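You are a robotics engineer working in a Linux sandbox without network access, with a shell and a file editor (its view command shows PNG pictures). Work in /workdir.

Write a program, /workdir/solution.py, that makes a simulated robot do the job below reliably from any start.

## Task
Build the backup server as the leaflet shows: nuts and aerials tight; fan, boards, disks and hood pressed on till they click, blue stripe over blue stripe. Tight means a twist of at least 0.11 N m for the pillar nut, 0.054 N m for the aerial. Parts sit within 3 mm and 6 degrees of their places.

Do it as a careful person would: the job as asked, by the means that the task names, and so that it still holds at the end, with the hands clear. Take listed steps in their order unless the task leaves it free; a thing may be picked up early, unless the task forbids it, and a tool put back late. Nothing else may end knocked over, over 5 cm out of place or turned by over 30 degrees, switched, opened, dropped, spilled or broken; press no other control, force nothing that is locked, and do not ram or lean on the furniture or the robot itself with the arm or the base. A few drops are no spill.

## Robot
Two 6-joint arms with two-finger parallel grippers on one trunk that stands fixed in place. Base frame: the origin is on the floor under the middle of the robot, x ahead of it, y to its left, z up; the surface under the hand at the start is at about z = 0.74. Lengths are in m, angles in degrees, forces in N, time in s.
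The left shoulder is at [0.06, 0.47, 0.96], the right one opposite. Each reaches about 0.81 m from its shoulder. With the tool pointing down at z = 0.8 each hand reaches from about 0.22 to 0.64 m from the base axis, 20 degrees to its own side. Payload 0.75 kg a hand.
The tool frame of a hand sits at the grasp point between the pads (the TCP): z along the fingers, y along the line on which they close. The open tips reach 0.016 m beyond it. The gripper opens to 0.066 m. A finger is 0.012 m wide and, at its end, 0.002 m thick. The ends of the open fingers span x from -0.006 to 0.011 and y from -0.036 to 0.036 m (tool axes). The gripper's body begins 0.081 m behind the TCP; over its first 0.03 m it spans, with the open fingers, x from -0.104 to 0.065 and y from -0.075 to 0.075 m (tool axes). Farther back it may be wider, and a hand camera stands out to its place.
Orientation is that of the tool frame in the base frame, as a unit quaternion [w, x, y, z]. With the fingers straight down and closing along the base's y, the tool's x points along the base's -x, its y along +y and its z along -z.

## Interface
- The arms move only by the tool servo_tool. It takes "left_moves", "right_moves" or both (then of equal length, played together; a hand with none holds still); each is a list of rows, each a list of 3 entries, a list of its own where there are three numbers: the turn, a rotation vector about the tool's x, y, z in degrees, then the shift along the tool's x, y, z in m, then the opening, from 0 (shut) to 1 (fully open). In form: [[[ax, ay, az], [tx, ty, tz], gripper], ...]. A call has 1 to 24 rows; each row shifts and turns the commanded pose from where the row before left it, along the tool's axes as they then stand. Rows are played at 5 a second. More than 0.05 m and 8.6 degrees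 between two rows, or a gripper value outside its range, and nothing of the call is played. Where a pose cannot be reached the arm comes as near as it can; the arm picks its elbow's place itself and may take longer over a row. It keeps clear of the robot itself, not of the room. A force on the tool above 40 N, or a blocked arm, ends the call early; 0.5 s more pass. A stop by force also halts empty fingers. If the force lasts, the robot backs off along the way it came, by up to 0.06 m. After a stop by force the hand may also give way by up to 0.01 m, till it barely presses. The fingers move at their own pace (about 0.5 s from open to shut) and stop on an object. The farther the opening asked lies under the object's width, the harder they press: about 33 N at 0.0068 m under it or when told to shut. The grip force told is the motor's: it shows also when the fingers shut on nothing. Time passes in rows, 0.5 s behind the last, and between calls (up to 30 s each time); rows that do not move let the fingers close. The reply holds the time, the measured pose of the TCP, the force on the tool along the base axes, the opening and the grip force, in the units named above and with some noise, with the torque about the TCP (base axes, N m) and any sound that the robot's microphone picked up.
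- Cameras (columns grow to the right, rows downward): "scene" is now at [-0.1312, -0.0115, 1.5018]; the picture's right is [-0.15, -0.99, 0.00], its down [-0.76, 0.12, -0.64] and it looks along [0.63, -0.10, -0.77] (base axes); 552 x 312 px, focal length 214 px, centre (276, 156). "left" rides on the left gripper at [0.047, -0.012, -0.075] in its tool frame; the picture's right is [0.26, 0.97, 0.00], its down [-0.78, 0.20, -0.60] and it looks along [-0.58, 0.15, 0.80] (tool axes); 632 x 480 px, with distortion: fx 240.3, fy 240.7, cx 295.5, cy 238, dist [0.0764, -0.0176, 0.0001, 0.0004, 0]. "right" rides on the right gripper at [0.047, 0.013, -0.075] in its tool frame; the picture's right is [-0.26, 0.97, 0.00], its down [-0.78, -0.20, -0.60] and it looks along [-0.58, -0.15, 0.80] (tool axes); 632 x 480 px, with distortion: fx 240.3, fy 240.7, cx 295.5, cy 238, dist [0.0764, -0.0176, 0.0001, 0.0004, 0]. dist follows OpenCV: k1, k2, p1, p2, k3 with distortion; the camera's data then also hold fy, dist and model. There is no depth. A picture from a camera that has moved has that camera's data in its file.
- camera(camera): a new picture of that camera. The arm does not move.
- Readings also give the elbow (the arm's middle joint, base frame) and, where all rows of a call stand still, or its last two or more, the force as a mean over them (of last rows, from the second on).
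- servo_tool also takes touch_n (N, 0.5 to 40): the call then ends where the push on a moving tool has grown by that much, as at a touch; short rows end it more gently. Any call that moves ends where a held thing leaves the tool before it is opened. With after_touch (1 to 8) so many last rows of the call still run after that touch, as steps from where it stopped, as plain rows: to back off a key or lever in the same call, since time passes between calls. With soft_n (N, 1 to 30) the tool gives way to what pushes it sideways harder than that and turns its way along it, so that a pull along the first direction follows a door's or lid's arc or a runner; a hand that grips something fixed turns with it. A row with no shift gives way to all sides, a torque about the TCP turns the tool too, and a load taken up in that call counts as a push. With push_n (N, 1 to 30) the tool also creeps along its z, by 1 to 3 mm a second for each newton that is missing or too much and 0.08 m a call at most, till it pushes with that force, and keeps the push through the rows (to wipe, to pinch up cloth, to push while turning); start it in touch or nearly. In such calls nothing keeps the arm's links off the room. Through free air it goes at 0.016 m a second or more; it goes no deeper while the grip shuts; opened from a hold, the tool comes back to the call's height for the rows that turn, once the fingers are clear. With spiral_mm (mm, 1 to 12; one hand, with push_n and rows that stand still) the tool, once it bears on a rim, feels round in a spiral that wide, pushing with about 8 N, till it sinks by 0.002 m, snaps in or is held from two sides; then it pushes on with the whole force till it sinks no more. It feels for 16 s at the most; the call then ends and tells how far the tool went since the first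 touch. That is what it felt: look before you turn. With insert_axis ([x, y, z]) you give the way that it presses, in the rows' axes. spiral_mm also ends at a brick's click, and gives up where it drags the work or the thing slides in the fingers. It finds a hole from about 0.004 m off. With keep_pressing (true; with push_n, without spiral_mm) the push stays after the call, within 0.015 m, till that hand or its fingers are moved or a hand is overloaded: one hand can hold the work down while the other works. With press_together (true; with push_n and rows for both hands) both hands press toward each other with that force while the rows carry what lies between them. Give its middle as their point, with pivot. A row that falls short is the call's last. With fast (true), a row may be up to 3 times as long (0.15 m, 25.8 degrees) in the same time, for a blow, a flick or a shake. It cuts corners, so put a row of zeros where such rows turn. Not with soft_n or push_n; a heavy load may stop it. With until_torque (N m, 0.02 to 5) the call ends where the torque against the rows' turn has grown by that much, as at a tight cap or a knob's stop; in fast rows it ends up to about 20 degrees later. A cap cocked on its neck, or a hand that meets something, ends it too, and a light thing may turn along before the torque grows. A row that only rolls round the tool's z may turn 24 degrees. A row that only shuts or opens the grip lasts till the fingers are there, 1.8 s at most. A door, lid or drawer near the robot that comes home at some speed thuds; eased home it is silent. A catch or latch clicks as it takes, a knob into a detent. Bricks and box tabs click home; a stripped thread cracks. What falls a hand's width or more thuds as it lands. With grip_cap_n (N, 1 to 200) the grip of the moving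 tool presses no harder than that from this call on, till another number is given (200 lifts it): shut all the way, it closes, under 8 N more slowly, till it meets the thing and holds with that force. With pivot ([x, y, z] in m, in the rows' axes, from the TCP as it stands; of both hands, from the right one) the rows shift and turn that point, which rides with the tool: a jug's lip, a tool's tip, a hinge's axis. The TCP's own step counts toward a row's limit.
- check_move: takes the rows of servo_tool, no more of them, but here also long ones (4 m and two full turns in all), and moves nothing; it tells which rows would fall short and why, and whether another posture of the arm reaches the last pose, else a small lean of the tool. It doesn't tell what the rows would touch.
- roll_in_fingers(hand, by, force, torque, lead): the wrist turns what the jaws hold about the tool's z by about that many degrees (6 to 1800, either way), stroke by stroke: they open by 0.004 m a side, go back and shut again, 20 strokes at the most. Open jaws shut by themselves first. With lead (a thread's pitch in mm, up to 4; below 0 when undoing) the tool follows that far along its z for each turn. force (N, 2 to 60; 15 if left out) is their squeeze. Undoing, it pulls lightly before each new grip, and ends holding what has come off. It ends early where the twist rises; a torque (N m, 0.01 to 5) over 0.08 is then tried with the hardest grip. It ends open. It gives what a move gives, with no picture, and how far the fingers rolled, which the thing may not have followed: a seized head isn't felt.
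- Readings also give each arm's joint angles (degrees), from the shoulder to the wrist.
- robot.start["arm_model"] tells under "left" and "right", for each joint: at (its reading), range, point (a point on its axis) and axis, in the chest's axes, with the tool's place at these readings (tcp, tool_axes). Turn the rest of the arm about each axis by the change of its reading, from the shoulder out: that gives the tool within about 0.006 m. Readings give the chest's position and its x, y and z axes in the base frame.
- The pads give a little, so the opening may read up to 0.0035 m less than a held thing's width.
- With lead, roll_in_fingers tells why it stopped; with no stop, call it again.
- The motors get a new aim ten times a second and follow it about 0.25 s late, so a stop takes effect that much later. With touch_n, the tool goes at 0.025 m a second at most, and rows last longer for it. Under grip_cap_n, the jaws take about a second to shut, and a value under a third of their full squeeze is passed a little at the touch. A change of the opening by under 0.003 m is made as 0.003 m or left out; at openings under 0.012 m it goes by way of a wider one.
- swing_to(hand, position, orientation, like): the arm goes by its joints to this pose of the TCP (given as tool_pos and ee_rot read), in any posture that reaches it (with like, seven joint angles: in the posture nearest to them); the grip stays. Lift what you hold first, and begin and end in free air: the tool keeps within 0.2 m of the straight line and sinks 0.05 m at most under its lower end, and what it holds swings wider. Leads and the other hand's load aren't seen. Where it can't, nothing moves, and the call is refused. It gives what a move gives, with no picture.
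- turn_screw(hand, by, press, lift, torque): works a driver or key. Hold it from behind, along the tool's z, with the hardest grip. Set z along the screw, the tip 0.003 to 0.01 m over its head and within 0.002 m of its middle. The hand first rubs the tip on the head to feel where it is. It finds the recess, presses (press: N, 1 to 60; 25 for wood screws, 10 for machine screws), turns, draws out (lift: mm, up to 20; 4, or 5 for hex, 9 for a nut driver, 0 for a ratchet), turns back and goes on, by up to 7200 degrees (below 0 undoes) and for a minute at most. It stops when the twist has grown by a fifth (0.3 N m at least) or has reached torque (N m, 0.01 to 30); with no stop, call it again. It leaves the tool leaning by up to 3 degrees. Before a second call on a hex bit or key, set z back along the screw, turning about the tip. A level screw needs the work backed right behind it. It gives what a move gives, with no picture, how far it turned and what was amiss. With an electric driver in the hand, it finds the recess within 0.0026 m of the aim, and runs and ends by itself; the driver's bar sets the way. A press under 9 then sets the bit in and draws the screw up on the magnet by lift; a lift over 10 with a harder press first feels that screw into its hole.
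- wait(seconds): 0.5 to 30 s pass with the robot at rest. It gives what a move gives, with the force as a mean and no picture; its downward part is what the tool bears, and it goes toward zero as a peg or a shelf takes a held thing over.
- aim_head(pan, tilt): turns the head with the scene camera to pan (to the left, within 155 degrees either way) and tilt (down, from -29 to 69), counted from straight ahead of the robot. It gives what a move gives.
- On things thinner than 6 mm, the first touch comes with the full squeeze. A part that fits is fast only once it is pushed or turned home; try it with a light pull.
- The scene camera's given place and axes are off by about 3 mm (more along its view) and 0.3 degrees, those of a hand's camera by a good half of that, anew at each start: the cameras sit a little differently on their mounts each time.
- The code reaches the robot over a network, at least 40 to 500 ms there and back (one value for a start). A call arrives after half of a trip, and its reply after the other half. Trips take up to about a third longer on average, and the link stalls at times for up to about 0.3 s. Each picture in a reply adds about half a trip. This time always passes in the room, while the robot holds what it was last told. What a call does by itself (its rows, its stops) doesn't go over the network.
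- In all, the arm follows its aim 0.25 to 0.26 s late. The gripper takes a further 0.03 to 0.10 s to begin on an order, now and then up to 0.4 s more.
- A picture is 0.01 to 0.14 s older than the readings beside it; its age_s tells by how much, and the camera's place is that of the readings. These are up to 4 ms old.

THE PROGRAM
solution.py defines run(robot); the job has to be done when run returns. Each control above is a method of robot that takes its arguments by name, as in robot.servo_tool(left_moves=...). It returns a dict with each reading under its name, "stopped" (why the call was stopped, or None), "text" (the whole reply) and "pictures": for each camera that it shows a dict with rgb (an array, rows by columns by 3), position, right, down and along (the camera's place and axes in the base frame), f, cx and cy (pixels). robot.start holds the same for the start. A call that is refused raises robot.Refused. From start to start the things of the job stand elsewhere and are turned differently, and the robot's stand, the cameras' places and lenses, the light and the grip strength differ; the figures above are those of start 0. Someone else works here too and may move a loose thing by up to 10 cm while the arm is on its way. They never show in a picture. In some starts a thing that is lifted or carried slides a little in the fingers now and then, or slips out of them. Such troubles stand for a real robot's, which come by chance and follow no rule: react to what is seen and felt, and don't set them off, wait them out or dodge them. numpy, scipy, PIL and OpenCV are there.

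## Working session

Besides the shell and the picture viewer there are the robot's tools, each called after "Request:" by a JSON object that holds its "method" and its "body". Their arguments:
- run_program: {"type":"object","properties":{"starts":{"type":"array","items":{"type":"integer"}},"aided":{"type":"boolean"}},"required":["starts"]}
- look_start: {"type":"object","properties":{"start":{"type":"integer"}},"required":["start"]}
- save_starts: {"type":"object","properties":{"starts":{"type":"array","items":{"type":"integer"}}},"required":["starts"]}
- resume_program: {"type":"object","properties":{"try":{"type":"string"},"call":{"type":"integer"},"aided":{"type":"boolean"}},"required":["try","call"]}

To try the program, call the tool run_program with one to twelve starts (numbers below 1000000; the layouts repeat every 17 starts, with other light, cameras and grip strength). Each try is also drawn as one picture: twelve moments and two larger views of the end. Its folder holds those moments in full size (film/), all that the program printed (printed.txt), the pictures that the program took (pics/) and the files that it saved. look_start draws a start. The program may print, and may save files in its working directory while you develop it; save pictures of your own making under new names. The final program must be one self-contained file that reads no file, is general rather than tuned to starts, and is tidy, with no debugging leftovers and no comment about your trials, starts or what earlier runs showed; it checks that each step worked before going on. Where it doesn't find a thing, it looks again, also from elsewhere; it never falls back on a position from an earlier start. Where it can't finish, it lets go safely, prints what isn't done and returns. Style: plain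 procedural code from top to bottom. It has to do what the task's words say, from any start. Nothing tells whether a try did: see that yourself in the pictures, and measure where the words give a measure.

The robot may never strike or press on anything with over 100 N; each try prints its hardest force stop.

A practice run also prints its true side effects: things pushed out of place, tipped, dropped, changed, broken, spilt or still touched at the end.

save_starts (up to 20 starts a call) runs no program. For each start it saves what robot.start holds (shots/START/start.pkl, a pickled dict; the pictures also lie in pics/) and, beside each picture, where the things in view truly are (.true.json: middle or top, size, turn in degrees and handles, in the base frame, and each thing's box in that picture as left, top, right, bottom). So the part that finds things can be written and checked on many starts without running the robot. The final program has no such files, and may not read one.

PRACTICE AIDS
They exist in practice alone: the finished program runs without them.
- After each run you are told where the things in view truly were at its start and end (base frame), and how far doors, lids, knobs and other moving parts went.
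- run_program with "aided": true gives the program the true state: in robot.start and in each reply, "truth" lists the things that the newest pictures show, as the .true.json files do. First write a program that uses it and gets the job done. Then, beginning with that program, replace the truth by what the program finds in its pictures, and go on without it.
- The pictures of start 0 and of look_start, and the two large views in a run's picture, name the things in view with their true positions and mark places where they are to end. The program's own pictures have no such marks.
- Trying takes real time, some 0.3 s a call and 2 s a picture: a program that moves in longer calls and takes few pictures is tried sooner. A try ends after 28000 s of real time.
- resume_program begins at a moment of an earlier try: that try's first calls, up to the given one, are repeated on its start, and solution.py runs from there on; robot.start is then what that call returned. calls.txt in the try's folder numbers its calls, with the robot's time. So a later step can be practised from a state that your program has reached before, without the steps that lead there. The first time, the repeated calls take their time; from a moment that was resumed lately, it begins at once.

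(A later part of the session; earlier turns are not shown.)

```bash
cd /workdir && cat src/40_* src/42_* src/45_*
```

```text
# ---------------------------------------------------------------- moving the arms

# The joints sag under gravity and have a dead band, so each aim is set beyond its goal by both.
SAG = np.array([[0, 0, 0], [-2.5, -2.1, -0.55], [0, -2.0, -0.5], [0, 0, -2.6], [0, 0, -2.6], [0, 0, 0]]) * DEG
DEAD_BAND = np.array([0.32, 0.15, 0.35, 0.1, 0.07, 0.26]) * DEG
BAND_PER_SAG = np.array([0, 0.55, 0, 0, 0, 0])
FULL_WIDTH = 0.066
LEVERS = np.array([1, 1, 1, 0.05, 0.05, 0.05])

ARMS = {}
SESSION = {}


class Trouble(Exception):
    """A step did not go as it should."""


class OutOfReach(Trouble):
    """A step cannot be done where things now stand."""


def lose(name):
    """Breaks off the step, so that this thing is looked for before the next try."""
    SESSION["astray"].add(name)
    raise Trouble("the " + name + " is not where it was")


def listen(reply):
    SESSION["heard"] += "".join(line for line in reply.get("text", "").splitlines() if "heard" in line)
    return reply


def take_readings(reply):
    for hand in HANDS:
        joints = np.delete(reply[hand + "_joint angles"], 2) * DEG * JOINT_SIGNS[hand]
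        slope = jacobian(hand, joints)[:3] * 0.035 * DEG
        gap = reply[hand + "_tool_pos"] - tool_pose(hand, joints)[:3, 3]
        joints += slope.T @ np.linalg.solve(slope @ slope.T + (0.08 * MM) ** 2 * np.eye(3), gap) * 0.035 * DEG
        ARMS[hand].update(joints=joints, width=reply[hand + "_width"], squeeze=reply[hand + "_grasp_force"],
                          force=np.array(reply[hand + "_wrist_force"]), torque=np.array(reply[hand + "_wrist_torque"]))
        stand_at(hand, joints)
    return listen(reply)


def sag(hand, joints):
    frames = joint_frames(hand, joints)
    elbow, wrist, tcp = frames[2][:3, 3], frames[3][:3, 3], apply(frames[5], HAND_LENGTH * Z)
    links = np.array([elbow - SHOULDERS[hand], wrist - elbow, tcp - wrist])
    axes = np.array([T[:3, :3] @ axis for T, axis in zip(frames, JOINT_AXES)])
    return (SAG * (axes @ np.cross(links, -Z).T)).sum(1)


def yielding(hand, joints, wrench):
    """How far the aims must lie beyond the joints for the tool to exert this force and torque."""
    return jacobian(hand, joints).T @ wrench / STIFFNESS


def on_part(hand, joints, force):
    """The wrench at the TCP that puts this force on the middle of the held part."""
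    held = held_by(hand)
    lever = tool_pose(hand, joints)[:3, :3] @ NODES[held]["pose"][:3, 3] if held else np.zeros(3)
    return np.r_[force, np.cross(lever, force)]


def lead(hand, joints, ways):
    """How far each aim must lie beyond its joint to move it this way (-1 or 1), or to leave it at rest (0)."""
    droop = sag(hand, joints) + yielding(hand, joints, on_part(hand, joints, ARMS[hand]["load"] * Z))
    low, high = ARMS[hand]["slack"] + ARMS[hand]["drift"] + droop + np.outer((-1, 1), DEAD_BAND + BAND_PER_SAG * np.abs(droop))
    return (high + low) / 2 + ways * np.maximum(high - low, 0) / 2


def check_hold(hand, stopped):
    name = held_by(hand)
    if name and ("left the tool" in (stopped or "") or ARMS[hand]["width"] < 0.2 * ARMS[hand]["grip"]["width"]):
        ARMS[hand]["load"] = 0.0
        pose = pose_of(name)
        del NODES[name]
        if name == "case":
            note(name, None, flat(pose[0, 3], pose[1, 3], heading(pose)), creep(8, 4))
        lose(name)


def play(hand, rows, aim):
    """Plays rows that end at these joint aims. Gives the reason if the hand was stopped on the way."""
    stopped = None
    while rows and not stopped:
        stopped = take_readings(SESSION["robot"].servo_tool(**{hand + "_moves": rows[:24]}))["stopped"]
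        rows = rows[24:]
    ARMS[hand]["aim"] = aim
    if stopped:
        hold_still(hand)
    check_hold(hand, stopped)
    return stopped


def opening_rows(hand, width):
    """The row that brings the fingers to this width while the hand stands still."""
    if width is None:
        return []
    ARMS[hand]["opening"] = float(np.clip(width / FULL_WIDTH, 0, 1))
    return [[[0, 0, 0], [0, 0, 0], ARMS[hand]["opening"]]]


def set_width(hand, width):
    play(hand, opening_rows(hand, width) * 2, ARMS[hand]["aim"])


def send(hand, aims):
    """Leads the hand through these joint aims."""
    rows = []
    for last, aim in zip([ARMS[hand]["aim"]] + aims, aims):
        whole = to_twist(inverse(tool_pose(hand, last)) @ tool_pose(hand, aim))
        count = 1 + int(max(norm(whole[:3]) / 0.045, norm(whole[3:]) / (8 * DEG), np.abs(aim - last).max() / (9 * DEG)))
        poses = [tool_pose(hand, joints) for joints in np.linspace(last, aim, count + 1)]
        steps = [to_twist(inverse(a) @ b) for a, b in zip(poses, poses[1:])]
        rows += [[(step[3:] / DEG).tolist(), step[:3].tolist(), ARMS[hand]["opening"]] for step in steps]
    return play(hand, rows, aims[-1])


def roll(hand, angle, width=None):
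    """Turns the last joint alone to this angle, after bringing the fingers to this width."""
    aim, rows = ARMS[hand]["aim"], opening_rows(hand, width)
    count = 1 + int(abs(angle - aim[5]) / (23 * DEG))
    rows += [[[0, 0, (angle - aim[5]) / count / DEG], [0, 0, 0], ARMS[hand]["opening"]]] * count
    return play(hand, rows, np.r_[aim[:5], angle])


def ways_between(hand, start, goal):
    return np.sign(goal - start) * (np.abs(goal - start) * norm(jacobian(hand, start).T * LEVERS) > 0.2 * MM)


def aims_between(hand, start, goal, rows):
    """Aims that ease the joints from one posture to another, and rest there for a row."""
    ways = ways_between(hand, start, goal)
    shares = (1 - np.cos(np.linspace(0.5 if rows > 3 else 1.5, np.pi, rows + 1)[1:])) / 2
    return [joints + lead(hand, joints, ways) for joints in start + np.outer(np.r_[shares, 1], goal - start)]


def glide(hand, goal, rows, push=0.0):
    """Moves straight to these joint readings, at the end pushing down with this force if something is in the way."""
    aims = aims_between(hand, ARMS[hand]["joints"], goal, rows)
    if push:
        aims[-1:] = [aims[-1] + yielding(hand, goal, on_part(hand, goal, -push * Z)) * share for share in (0.4, 0.8, 1, 1)]
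    return send(hand, aims)


def relax(hand):
    glide(hand, ARMS[hand]["joints"], 1)


def move(hand, stops, pace=0.03, free=True):
    """Moves by way of these joint readings, with this many metres to a row. In free air it learns from its misses."""
    arm, aims = ARMS[hand], []
    for start, goal in zip([arm["joints"]] + stops, stops):
        way = max(norm(jacobian(hand, (start + goal) / 2)[:3] @ (goal - start)), np.abs(goal - start).max() * 0.3)
        arm["drift"] *= 0.85 * np.exp(-way / 0.1)
        aims += aims_between(hand, start, goal, 2 + int(way / pace))
    if send(hand, aims):
        raise Trouble("the " + hand + " hand met something")
    if free:
        ways, short = ways_between(hand, start, goal), np.clip(goal - arm["joints"], -0.6 * DEG, 0.6 * DEG)
        arm["slack"] += np.where([ways < 0, ways > 0], 0.12 * short, 0.04 * short * np.abs(ways))
        arm["drift"] += 0.4 * short * np.abs(ways)


def settle(hand, goal, tolerance=0.8 * MM, free=True):
    """Brings the joint readings to the goal."""
    for _ in range(4):
        if norm(jacobian(hand, goal) @ (goal - ARMS[hand]["joints"]) * LEVERS) > tolerance:
            move(hand, [goal], 6 * MM, free)


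def hold_still(hand):
    """Sets the aims anew to where they leave the arm at rest; a stop loses track of them."""
    aim = ARMS[hand]["joints"] + lead(hand, ARMS[hand]["joints"], 0)
    pose = tool_pose(hand, aim)
    x, y, z, w = Rotation.from_matrix(pose[:3, :3]).as_quat()
    like = np.insert(aim * JOINT_SIGNS[hand] / DEG, 2, 0)
    try:
        take_readings(SESSION["robot"].swing_to(hand=hand, position=pose[:3, 3].tolist(), orientation=[w, x, y, z], like=like.tolist()))
    except SESSION["robot"].Refused:
        pass
    ARMS[hand]["aim"] = aim


def wake_arms(robot):
    SESSION.update(robot=robot, heard="", astray=set(), dim=set(), taken=set())
    note_hands()
    for hand in HANDS:
        ARMS[hand] = dict(opening=1.0, load=0.0, slack=np.zeros((2, 6)), drift=np.zeros(6))
    take_readings(robot.start)
    for hand in HANDS:
        hold_still(hand)


# ---------------------------------------------------------------- room to move

DECK_FRONT, DECK_TOP = 0.185, 0.836
TIP = np.array([3.3, 0, 16.66]) * MM


def finger_balls():
    """Points on a finger with its pad in y = 0, each with the margin that it is to keep."""
    shares = np.array([0, 0.04, 0.09, 0.15, 0.22, 0.3, 0.4, 0.52, 0.65, 0.8, 1])[:, None]
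    edges = (((8.6, 0), (25.5, 1)), ((-1.9, 0), (-24, 5)), ((8.6, 2), (21, 30)), ((-1.9, 2), (-22, 30)), ((3.3, 2), (0, 30)),
             ((3.3, 0), (0, 0)))
    balls = [np.array([*tip, 16.7, 0]) + shares * (np.array([*root, -45, 2]) - [*tip, 16.7, 0]) for tip, root in edges]
    return np.vstack(balls + [(x, y, z, 7) for x in (-22, 0, 24) for y in (8, 24) for z in (-51, -64, -77)]) * MM


def body_balls():
    """The rail of the fingers, the camera before it, the block behind it, and the wrist."""
    rail = [(x, y, -95, 16) for x in (-14, 0, 14) for y in np.linspace(-64, 64, 9)]
    camera = [(x, y, -84, 13) for x in (38, 54) for y in (-13, 13)]
    block = [(x, y, z, 16) for x in (-93, -74, -55) for y in (-15, 0, 15) for z in (-95, -114)]
    return np.array(rail + camera + block + [(0, 0, -130, 40), (0, 0, -165, 48), (0, 0, -200, 55)], float) * MM


FINGER_BALLS, BODY_BALLS = finger_balls(), body_balls()


def hand_balls(width):
    return np.vstack([(FINGER_BALLS + (0, width / 2, 0, 0)) * (1, side, 1, 1) for side in SIDES] + [BODY_BALLS])


def balls_of(name):
    """Points all over a thing, in its own frame."""
    shape = shape_of(name)
    if "balls" not in shape:
        points = np.vstack([shape["points"]] + [solid_corners(solid) for solid in shape["solids"]])
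        pitch = norm(shape["high"] - shape["low"]) / 22
        points = points[np.unique(np.round(points / pitch), axis=0, return_index=True)[1]]
        shape["balls"] = np.c_[points, np.zeros(len(points))]
    return shape["balls"]


def moved_balls(pose, balls):
    return np.c_[apply(pose, balls[:, :3]), balls[:, 3]]


def shape_gaps(shape, points, within):
    """How far points lie outside a shape; exact only where that is less than `within`."""
    gaps = np.maximum(shape["low"] - points, points - shape["high"]).max(-1)
    near = gaps < within
    gaps[near] = np.maximum.reduceat(points[near] @ shape["planes"][:, :3].T + shape["planes"][:, 3], shape["first"], axis=1).min(1)
    return gaps


def clearance(poses, balls, but=(), table=True, enough=0.03):
    """For each pose, the least gap between these balls and the room, leaving out some things and what rides on them."""
    points = np.einsum("...ij,bj->...bi", poses[..., :3, :3], balls[:, :3]) + poses[..., None, :3, 3]
    x, z = points[..., 0], points[..., 2]
    gaps = np.minimum(np.maximum(x - DECK_FRONT, z - DECK_TOP), 0.8 * (SESSION.get("far", 1) - x) + 0.55 * (z - TABLE_Z))
    gaps = np.minimum(gaps, z - TABLE_Z) if table else gaps
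    for name in THINGS:
        if name in NODES and not any(rides_on(name, other) for other in but):
            gaps = np.minimum(gaps, shape_gaps(shape_of(name), apply(inverse(pose_of(name)), points), enough + balls[:, 3]))
    return np.minimum((gaps - balls[:, 3]).min(-1), enough)


def moving_balls(hand):
    """The hand as it is now, with what it holds."""
    held = held_by(hand)
    return np.vstack([hand_balls(ARMS[hand]["width"])] + ([moved_balls(NODES[held]["pose"], balls_of(held))] if held else []))


def true_poses(hand, readings):
    return np.array([tool_pose(hand, joints + NODES[hand]["offsets"]) for joints in readings]) @ NODES[hand]["pose"]


def raised(hand, joints, height):
    """The posture in which the hand is this much higher, drawn back toward its shoulder as far as its reach demands."""
    pose = tool_pose(hand, joints)
    back = unit((SHOULDERS[hand] - pose[:3, 3]) * (1, 1, 0))
    options = joints_for(hand, frame(p=height * Z + np.outer(np.arange(0, 0.15, 0.005), back)) @ pose)
    options[:, 5] = joints[5] + wrap(options[:, 5] - joints[5])
    return np.clip(options[np.minimum(joint_room(options), 0).argmax()], JOINT_LOW, JOINT_HIGH)


def path_clearance(hand, stops):
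    readings = [joints for a, b in zip(stops, stops[1:]) for joints in np.linspace(a, b, 3 + int(np.abs(b - a).max() / (2.5 * DEG)))]
    return clearance(true_poses(hand, readings), moving_balls(hand), [hand]).min()


def travel(hand, goal):
    """Up, across and down to these joint readings, clear of all that is known; a load is carried no higher than needed."""
    start, balls = ARMS[hand]["joints"], moving_balls(hand)
    ends = true_poses(hand, [start, goal])
    lows = [(apply(pose, balls[:, :3])[:, 2] - balls[:, 3]).min() - TABLE_Z for pose in ends]
    paths = [[start, goal]] if norm(ends[0, :3, 3] - ends[1, :3, 3]) < 0.06 and np.abs(goal - start).max() < 0.5 else []
    paths += [[start] + [raised(hand, end, height - low) for end, low in zip((start, goal), lows) if low < height - 0.01] + [goal]
              for height in ((0.06, 0.09) if held_by(hand) else ()) + (0.13, 0.17, 0.21, 0.25)]
    wanted = min(0.8 * clearance(ends, balls, [hand]).min() - 1 * MM, 0.02)
    rooms = [min(path_clearance(hand, path), wanted) for path in paths]
    if max(rooms) < min(wanted, 0):
        raise OutOfReach("there is no free way for the " + hand + " hand")
    move(hand, paths[int(np.argmax(rooms))][1:])


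def rise(hand, height):
    move(hand, [raised(hand, ARMS[hand]["joints"], height)], 6 * MM)


def park(hand):
    goal = joints_for(hand, frame(DOWN, (0.28, SHOULDERS[hand][1], 1.04)))
    if np.abs(goal - ARMS[hand]["joints"]).max() > 8 * DEG:
        travel(hand, goal)


# ---------------------------------------------------------------- looking

def take_view(hand):
    view = make_view(listen(SESSION["robot"].camera(camera=hand))["pictures"][hand])
    view.update(hand=hand, width=ARMS[hand]["width"], joints=joints_for(hand, view["told"] @ inverse(MOUNTS[hand])))
    ARMS[hand]["joints"] = view["joints"]
    stand_at(hand, view["joints"])
    return view


def recall(view):
    """Puts the hand, in thought, where it was when it took this view."""
    stand_at(view["hand"], view["joints"])
    return view


def back_to_now():
    for hand in HANDS:
        stand_at(hand, ARMS[hand]["joints"])


def fingers_of(hand, width):
    return [(FINGERS[side], pose_of(hand) @ shift(y=side * width / 2)) for side in SIDES]


def bodies_before(hand, but=None):
    """All known things, the gap before the table, and the other hand if it is at work, with their poses."""
    worker = other(hand)
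    return ([(shape_of(name), pose_of(name)) for name in THINGS if name in NODES and name != but]
            + [(FLOOR, shift(SESSION.get("near", 0.18), 0, TABLE_Z))]
            + (fingers_of(worker, ARMS[worker]["width"]) + [(HAND_BODY, pose_of(worker))] if held_by(worker) else []))


def bodies_in(view, but=None):
    """The hand's own fingers and all that is before them, with their poses in the camera's frame."""
    eye = inverse(pose_of(view["hand"] + " camera"))
    return [(shape, eye @ pose) for shape, pose in fingers_of(view["hand"], view["width"]) + bodies_before(view["hand"], but)]


def take_in(view, name, fit, floor):
    """Lets the filter learn from a fit, but never more than `floor` allows."""
    soften = np.linalg.inv(np.eye(6) + fit["told"] @ floor)
    learn(view["hand"] + " camera", name, soften @ fit["told"], soften @ (fit["told"] + fit["trust"]) @ fit["twist"])


def finger_edges(view, pose):
    """Points on those outlines of the two fingers that stand dark against what lies behind them."""
    tip, heel = np.array([8.54, 0.05, 16.66]), np.array([-1.85, 0.05, 16.66])
    lines = ((tip, heel, np.linspace(0.25, 0.75, 5)), (heel, np.array([-23.14, 5.72, -45]), np.linspace(0.04, 0.85, 30)),
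             (tip, np.array([19.95, 30.21, -45]), np.linspace(0.04, 0.45, 30)))
    points = np.vstack([a + np.outer(shares, b - a) for a, b, shares in lines]) * MM + Y * view["width"] / 2
    steps = np.vstack([np.tile(unit(b - a), (len(shares), 1)) for a, b, shares in lines]) * MM
    points, steps, inside = (np.vstack([v * (1, side, 1) for side in SIDES]) for v in (points, steps, 0 * points + points.mean(0)))
    edges = dict(points=points, steps=steps, signed=np.ones(len(points), bool))
    pixels, normals = edge_pixels(view, edges, pose)
    outward = np.sign(((pixels - project(view, apply(pose, inside))) * normals).sum(1))
    return dict(edges, change=np.outer(outward, (150.0, 150, 150)))


def look_at_fingers(view):
    """The empty fingers tell how the camera sits on its mount."""
    hand = view["hand"]
    pose, doubt = between(hand + " camera", hand), doubt_between(hand + " camera", hand)
    edges, trust = finger_edges(view, pose), np.linalg.inv(doubt)
    twist, told, share = settle_twist(view, edges, pose, likely_twists(view, edges, pose, doubt, 1)[0], trust, 3)
    if share > 0.5:
        take_in(view, hand, dict(twist=twist, told=told, trust=trust), spread(0.3, 0.3))


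def calibrate(views):
    """Looks at each hand's fingers before the brightest background that its views offer."""
    for hand in HANDS:
        own = [view for view in views if view["hand"] == hand]
        merged = dict(own[-1], image=np.max([view["image"] for view in own], axis=0))
        merged.pop("slopes", None)
        look_at_fingers(recall(merged))


def fit_thing(view, name, extra=0):
    camera = view["hand"] + " camera"
    doubt = doubt_between(camera, name) + spread(0.05, 0.05) + extra
    shaded = name == "case" and holder_of("hood") and norm(between("case", "hood")[:2, 3]) < 0.05
    shape = SHAPES["shaded case"] if shaded else shape_of(name)
    return fit_shape(view, shape, between(camera, name), doubt, bodies_in(view, name), pose_of(camera)[2, :3])


def notice(view, name, shifted=np.zeros((6, 6)), mover=None):
    """Looks for a thing where it should be, or within the doubt `shifted` by which it or `mover` may have gone.

    True if it is there, False if not, None if this view cannot tell.
    """
    fit = fit_thing(view, name, shifted)
    if fit is None:
        return None
    if fit["share"] < (0.42 if shifted.any() else 0.22 if root_of(name) in SESSION["dim"] else 0.33) or fit["surprise"] > 6:
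        return False
    shape = shape_of(name)
    loosen(mover or name, shifted)
    take_in(view, name, fit, spread_about(frame(p=fit["edges"]["points"].mean(0)), 0.12, 0.012 / norm(shape["high"] - shape["low"])))
    return True


def face_of(name):
    """What shows of a thing: of the closed case, that is the hood."""
    return "hood" if name == "case" and in_place("hood") else name


def creep(shifts, turns):
    """The doubt that comes of a thing sliding on the table."""
    return spread((shifts, shifts, 0.1), (0.1, 0.1, turns))


def slip(hand, shifts, turns):
    """The doubt that comes of the held part sliding between the pads."""
    return spread_about(ARMS[hand]["grip"]["pads"], (shifts, 0.03, shifts), (0.1, turns, 0.1))


def shown(view, name):
    """How large a thing stands in a view, counting only what is not hidden."""
    eye, shape = inverse(pose_of(recall(view)["hand"] + " camera")), shape_of(name)
    probes = np.array([(x, y, 0.8) for x in np.linspace(0, 1, 4) for y in np.linspace(0, 1, 4)])
    points = apply(eye @ pose_of(name), shape["low"] + (shape["high"] - shape["low"]) * probes)
    clear = in_picture(view, project(view, points)) & (points[:, 2] > 0.02)
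    others = bodies_in(view, name)[:len(FINGERS) if name in HOLDERS else None]
    clear &= cast(points / points[:, 2:], others, eye[:3, 2])[0] > points[:, 2]
    return clear.mean() ** 2 * max(-unit(points.mean(0)) @ eye[:3, 2], 0) / norm(points.mean(0))


def make_sure(view, name):
    """Learns from a view where a thing is, and what it rides on. Breaks off if they are gone."""
    root = root_of(name)
    seen = [notice(view, thing) for thing in dict.fromkeys((face_of(root), face_of(name)))]
    if False in seen and True not in seen and not any(notice(view, face_of(root), creep(*far), root) for far in ((3, 2), (8, 4))):
        lose(root)


def look(hand, *names):
    """Takes a picture and learns from it where the held part and these things are."""
    view, held = take_view(hand), held_by(hand)
    if held is None:
        look_at_fingers(view)
    elif kind_of(held) not in EDGE_ON:
        loosen(held, slip(hand, 0.25, 0.4))
        if notice(view, held) is False:
            notice(view, held, slip(hand, 4, 9))
    for name in names:
        make_sure(view, name)
    return view


def look_round(view, but=None):
    """Checks that the other things in plain view are still in their places."""
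    for name in THINGS:
        if name in NODES and NODES[name]["parent"] is None and name not in SESSION["dim"] | {but}:
            if shown(view, face_of(name)) > 3:
                make_sure(view, name)
```

```bash
cd /workdir && cat src/47_*
```

```text
# ---------------------------------------------------------------- searching the table

CELL = 3 * MM
CELLS = np.stack(np.meshgrid(np.arange(0.14, 0.72, CELL), np.arange(-0.45, 0.60, CELL), indexing="ij"), -1)
LYING = {"nut": at(-20, 0, 4.46) @ spin(Y, 82.3 * DEG), "aerial": at(-40, 0, 7.1) @ spin(Y, 91.8 * DEG)}
# The colour that gives a thing away, the height at which it shows (mm), and the turns that its patch leaves open.
SIGNS = {"case": ("board", 10, (0, 180)), "hood": ("hood", 86, (0, 180)), "card holder": ("wood", 14, (0, 180)),
         "peg holder": ("wood", 14, (0, 180)), "fan": ("red", 10, (0, 22, 45, 67)), "nut": ("brass", 8, (0, 180)),
         "heat sink": ("fins", 20, (0, 22, 45, 67, 90, 112, 135, 157)), "processor": ("board", 2, (0,)),
         "aerial": ("black", 8, (0, 180))}


def rests_of(name):
    """The ways in which a thing may rest on the table."""
    return ([LYING[kind_of(name)]] if kind_of(name) in LYING else []) + [np.eye(4)]


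def tint(rgb):
    """Redness, blueness and brightness, as logarithms against the table's colour."""
    level = np.log((np.asarray(rgb, np.float32) + 8) / (np.array(LOOKS["table"][0], np.float32) + 8))
    return np.stack([level[..., 0] - level[..., 1], level[..., 2] - level[..., 1], level[..., 1]], -1)


def likeness(view, look):
    """How much each pixel looks like this material, from 0 to 1."""
    if "tint" not in view:
        view["tint"] = tint(view["image"] / view["gain"].astype(np.float32))
    aim = tint(LOOKS["table" if look == "fins" else look][0])
    colour, strength = view["tint"][..., :2], norm(aim[:2])
    if strength < 0.2:
        off = (view["tint"] - aim) / (0.07 + 0.1 * strength, 0.07 + 0.1 * strength, {"table": 0.5, "hood": 0.3}.get(look, 0.7))
    else:
        along, across = colour @ aim[:2] / strength, colour @ (aim[1], -aim[0]) / strength
        off = np.dstack([np.log(np.maximum(along, 1e-3) / strength) / (0.45 if look == "wood" else 0.75),
                         np.arctan2(across, along) / 0.25, (view["tint"][..., 2] - aim[2]) / 0.8])
    like = np.exp(-0.5 * (np.square(np.square(off))).sum(-1)).astype(np.float32)
    if look == "fins":
        grey = np.log(view["rgb"].mean(-1, dtype=np.float32) + 20)
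        stripes = cv2.medianBlur(cv2.blur(np.abs(grey - cv2.medianBlur(grey, 5)), (3, 3)), 5)
        like = cv2.blur(like, (5, 5)) * np.clip(stripes / 0.04 - 0.5, 0, 1)
    return like


def camera_of(view):
    node = NODES[view["hand"]]
    return tool_pose(view["hand"], view["joints"] + node["offsets"]) @ NODES[view["hand"] + " camera"]["pose"]


def table_map(views, look, height):
    """For each cell of the table, the best likeness that any view shows at this height over it."""
    points = np.dstack([CELLS, np.full(CELLS.shape[:2], TABLE_Z + height)])
    best = np.zeros(CELLS.shape[:2], np.float32)
    for view in views:
        seen = apply(inverse(camera_of(view)), points)
        pixels = project(view, seen)
        best = np.maximum(best, sample(likeness(view, look), pixels) * (in_picture(view, pixels) & (seen[..., 2] > 0.05)))
    return best


def stencil(shape, rest, look):
    """The thing from above: positive where it has this look, negative on a band round that patch."""
    size = int(np.abs(apply(rest, [shape["low"], shape["high"]])).max() * 1.5 / CELL + 7)
    inside = np.zeros((2 * size + 1, 2 * size + 1), np.uint8)
    for solid in [solid for solid in shape["solids"] if solid["look"] == look or solid["seen"] == 1]:
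        outline = apply(rest, solid_corners(solid))[:, 1::-1] / CELL + size
        cv2.fillConvexPoly(inside, cv2.convexHull(np.round(outline * 16).astype(np.int32)), int(solid["look"] == look), shift=4)
    outer = cv2.fillConvexPoly(inside.copy(), cv2.convexHull(cv2.findNonZero(inside)), 1)
    band = cv2.dilate(outer, np.ones((11, 11))) - cv2.dilate(outer, np.ones((3, 3)))
    return (inside / inside.sum() - band / band.sum()).astype(np.float32)


def likely_places(name, views, rest, count):
    """The poses on the table at which the views show the most of the thing's colour."""
    look, height, turns = SIGNS[kind_of(name)]
    found = table_map(views, look, height * MM)
    for other in THINGS:
        if other in NODES and not rides_on(other, name) and pose_of(other)[2, 3] < TABLE_Z + 0.05:
            local = apply(inverse(pose_of(other)), np.dstack([CELLS, np.full(found.shape, pose_of(other)[2, 3])]))
            if SIGNS.get(kind_of(other), ("",))[0] == look or kind_of(other) in ("hood", "disk"):
                found[((local > shape_of(other)["low"] - CELL) & (local < shape_of(other)["high"] + CELL)).all(-1)] = 0
    kernel = stencil(shape_of(name), rest, look)
    yaws = np.arange(0, 360 if name == "case" else 180, 5 if len(turns) < 3 else 30)
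    middle = (len(kernel) // 2,) * 2
    scores = np.array([cv2.filter2D(found, -1, cv2.warpAffine(kernel, cv2.getRotationMatrix2D(middle, float(yaw), 1), kernel.shape),
                                    borderType=cv2.BORDER_CONSTANT) for yaw in yaws])
    best, places = scores.max(0), []
    while len(places) < count and best.max() > 0.15:
        cell = np.unravel_index(best.argmax(), best.shape)
        places.append([flat(*CELLS[cell], (yaws[scores[:, cell[0], cell[1]].argmax()] + extra) * DEG) for extra in turns])
        best[norm(CELLS - CELLS[cell]) < 0.025] = 0
    return places


def best_first(views, name):
    worth = [shown(view, name) for view in views]
    return [views[i] for i in np.argsort(worth)[::-1] if worth[i] > 0.05 * max(worth)]


def support(view, name):
    """The share of a thing's edges that the view shows at their places."""
    eye = inverse(pose_of(recall(view)["hand"] + " camera"))
    pose = eye @ pose_of(name)
    edges = visible_edges(view, shape_of(name), pose, bodies_in(view), eye[:3, 2])
    if len(edges["points"]) < 8:
        return 0.25
    find_edges(view, edges, pose, 4)
    return edge_misfit(view, edges, pose, 2.5)[1].mean()


def stored_in(holder):
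    return [part for part in STORES if STORES[part][0] == holder and part not in SESSION["taken"]]


def lay(name, place, rest, shifts, turns):
    """Notes a thing as resting on the table; a holder is noted with its parts."""
    rolls = kind_of(name) in RODS and rest[2, 2] < 0.9
    note(name, None, place @ rest,
         spread_about(inverse(rest), (shifts, shifts, 7 if rolls else 0.2), (0.1, 15 if rolls else 0.1, turns)))
    for part in stored_in(name):
        note(part, name, STORES[part][1], spread((0.5, 0.5, 0.2), 1.0))


def on_top(name, place, rest):
    """The place, lifted till the thing lies on what is there."""
    lifted = frame(p=np.outer(np.arange(0, 0.11, 2 * MM), Z)) @ place
    return lifted[(clearance(lifted @ rest, balls_of(name), [name], table=False) > -1.5 * MM).argmax()]


def has_twin(name):
    """True if a thing is noted just where another of its kind is known to be."""
    return any(kind_of(twin) == kind_of(name) and norm(between(twin, name)[:3, 3]) < 8 * MM
               for twin in THINGS if twin in NODES and twin != name)


def trial_places(name, views, rest):
    """Fits a thing at its likely places. Gives each one that a view bears out, with its score."""
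    trials, turns = [], 3 if name in LARGE else 9
    for places in likely_places(name, views, rest, 3):
        if name not in LARGE:
            tops = [on_top(name, place, rest) for place in places]
            places = [top for top in tops if top[2, 3] > TABLE_Z + 4 * MM] + places
        lay(name, places[0], rest, 4, turns)
        for view in best_first(views, name)[:1 if name in LARGE else 2]:
            for place in places:
                lay(name, place, rest, 4, turns)
                fit = fit_thing(recall(view), name)
                if fit is not None and fit["share"] > 0.3:
                    NODES[name]["pose"] = pose_of(view["hand"] + " camera") @ fit["pose"]
                    shares = [fit["share"]] + [support(view, part) for part in stored_in(name)]
                    score = np.mean(shares) * (1 - 5 / len(fit["edges"]["points"]))
                    trials.append((0 if has_twin(name) else score, place, rest, turns))
        if trials and max(trial[0] for trial in trials) > 0.62:
            break
    return trials


def search(name, views, rests):
    """Looks for a thing anywhere on the table, resting in one of these ways, and notes it. False if no view shows it."""
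    before = {key: dict(node) for key, node in NODES.items()}
    trials = [trial for rest in rests for trial in trial_places(name, views, rest) if trial[0] > 0.36]
    if not trials:
        NODES.clear()
        NODES.update(before)
        return False
    place, rest, turns = max(trials, key=lambda trial: trial[0])[1:]
    lay(name, place, rest, 4, turns)
    for view in best_first(views, name):
        notice(recall(view), name)
    return True


def ground(name):
    """Takes in that a loose part touches what lies under it."""
    drops = np.arange(6, -12, -0.25) * MM
    clear = clearance(frame(p=np.outer(drops, Z)) @ pose_of(name), balls_of(name), [name]) > 0
    if clear[0] and not clear[-1]:
        level = frame(pose_of(name)[:3, :3].T)
        insist(None, name, above(pose_of(name), drops[clear.argmin()]), spread_about(level, (50, 50, 0.4), 90))


def think_again(views):
    """Goes through the views once more from the present estimate, which is now near enough for every fit."""
    DOUBT[:] = 0
    for hand in HANDS:
        loosen(hand, WOBBLE)
        loosen(hand + " camera", MOUNT_DOUBT)
        loosen(hand + " joints", 0.15 * OFFSETS_DOUBT)
    calibrate(views)
    found = [name for name in THINGS if name in NODES and NODES[name]["parent"] is None]
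    for name in found:
        rest = rests_of(name)[0]
        lay(name, pose_of(name) @ inverse(rest), rest, 4, 3)
    for name in found:
        for view in best_first(views, name):
            notice(recall(view), name)
        if kind_of(name) in RODS:
            ground(name)


def covered(name, margin, pose=None):
    """The cells of the table that lie under a thing or within this margin of it."""
    shape, pose = shape_of(name), pose_of(name) if pose is None else pose
    corners = apply(pose, shape["low"] + (shape["high"] - shape["low"]) * np.array(list(np.ndindex(2, 2, 2))))
    cells = np.zeros(CELLS.shape[:2], np.uint8)
    cv2.fillConvexPoly(cells, cv2.convexHull(np.round((corners[:, :2] - CELLS[0, 0])[:, ::-1] / CELL).astype(np.int32)), 1)
    return cv2.distanceTransform(1 - cells, cv2.DIST_L2, 5) * CELL <= margin


def map_the_table(views):
    """Notes for each cell how far it is from the table's edges and from things that are no part of the job."""
    bare = table_map(views, "table", 0) > 0.3
    under = np.any([covered(name, 0) for name in THINGS], axis=0)
    rows, columns = np.flatnonzero(under.any(1)), np.flatnonzero(under.any(0))
    SESSION["far"] = CELLS[rows[-1], 0, 0] + 0.01
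    bare |= np.any([covered(name, 0.045 if name == "hood" else 0.02) for name in THINGS], axis=0)
    near = np.flatnonzero(bare[:, columns[0]:columns[-1]].mean(1) > 0.75)[0]
    SESSION["near"] = CELLS[near, 0, 0]
    bare[:near] = bare[rows[-1] + 4:] = bare[:, :max(columns[0] - 3, 0)] = False
    bare = cv2.medianBlur(bare.astype(np.uint8), 5)
    SESSION["bare"] = cv2.distanceTransform(np.pad(bare, 1), cv2.DIST_L2, 5)[1:-1, 1:-1] * CELL


def camera_at(x, y, z, tip, swivel):
    """A hand's camera that looks down, tipped forward and swivelled by so many degrees."""
    return frame(turn(Z, swivel * DEG) @ turn(Y, -tip * DEG) @ np.array([[0, 1, 0], [1, 0, 0], [0, 0, -1]]), (x, y, z))


LOOKOUTS = ({"left": ((0.30, 0.13, 1.09, 22, 0), (0.31, 0.10, 1.12, 48, -10), (0.33, 0.33, 1.12, 50, 5), (0.29, 0.32, 1.13, 28, 0)),
             "right": ((0.30, -0.13, 1.09, 20, 0), (0.28, -0.06, 1.12, 38, 10), (0.34, -0.14, 1.12, 52, 0))},
            {"left": ((0.42, 0.19, 1.08, 38, -30), (0.47, 0.32, 1.08, 34, 0), (0.29, 0.05, 1.08, 24, -20), (0.38, 0.46, 1.10, 25, 0)),
             "right": ((0.42, -0.19, 1.08, 38, 30), (0.47, -0.33, 1.08, 32, 10), (0.30, -0.30, 1.08, 15, 0))})


def views_from(lookouts):
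    views = []
    for hand in HANDS:
        if held_by(hand) != "hood":
            park(other(hand))
            for lookout in lookouts[hand]:
                travel(hand, joints_for(hand, camera_at(*lookout) @ inverse(MOUNTS[hand])))
                views.append(take_view(hand))
            park(hand)
    return views


def first_survey():
    """Finds all that the job needs, and maps the table."""
    views = []
    for lookouts in LOOKOUTS:
        views += views_from(lookouts)
        calibrate(views)
        missing = [name for name in LARGE + ("fan", "heat sink", "nut 1", "nut 2")
                   if name not in NODES and not search(name, views, rests_of(name)[:1])]
        if not missing:
            think_again(views)
            map_the_table(views)
        back_to_now()
        if not missing:
            return
    raise Trouble("not found: " + ", ".join(missing))


def still_near(name, views):
    """Looks for a thing within a few centimetres of where it was."""
    face = face_of(name)
    return any([notice(recall(view), face, creep(shifts, shifts / 2), name)
                for view, shifts in zip(best_first(views, face), (8, 2, 2))])


def sits_on_seat(name):
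    """True if a part stands on its seat, whether fast or not."""
    offs = np.array([to_twist(pose) for pose in inverse(SEATS[name][1]) @ between(SEATS[name][0], name) @ seat_turns(name)])
    return norm(offs * (1, 1, 0.5, 0.02, 0.02, 0.01)).min() < 3.5 * MM


def find_again(name, views):
    """Notes where the views show a thing that has gone astray. False if they do not."""
    if name in NODES and (name in LARGE or NODES[name]["parent"] in THINGS) and still_near(name, views):
        return True
    if face_of(name) != name:
        seat = SEATS["hood"][1]
        if not search("hood", views, [seat]):
            return False
        note("case", None, pose_of("hood") @ inverse(seat), creep(2, 1))
        note("hood", "case", seat, spread(0.2, 0.1))
        return True
    if kind_of(name) not in SIGNS or not search(name, views, rests_of(name)):
        return name in NODES and still_near(name, views)
    SESSION["taken"].add(name)
    if name in SEATS and SEATS[name][0] in NODES and sits_on_seat(name):
        attach(name, SEATS[name][0])
    elif kind_of(name) in RODS:
        ground(name)
    return True


def find(name):
    """Looks all over the table for a thing that has gone astray."""
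    was, views = pose_of(name)[:3, 3] if name in NODES else np.zeros(3), []
    for lookouts in LOOKOUTS:
        views += views_from(lookouts)
        found = find_again(name, views)
        back_to_now()
        if found:
            SESSION["astray"].remove(name)
            if norm(pose_of(name)[:3, 3] - was) < 5 * MM:
                SESSION["dim"].add(name)
            return
    raise Trouble("the " + name + " is nowhere to be seen")
```

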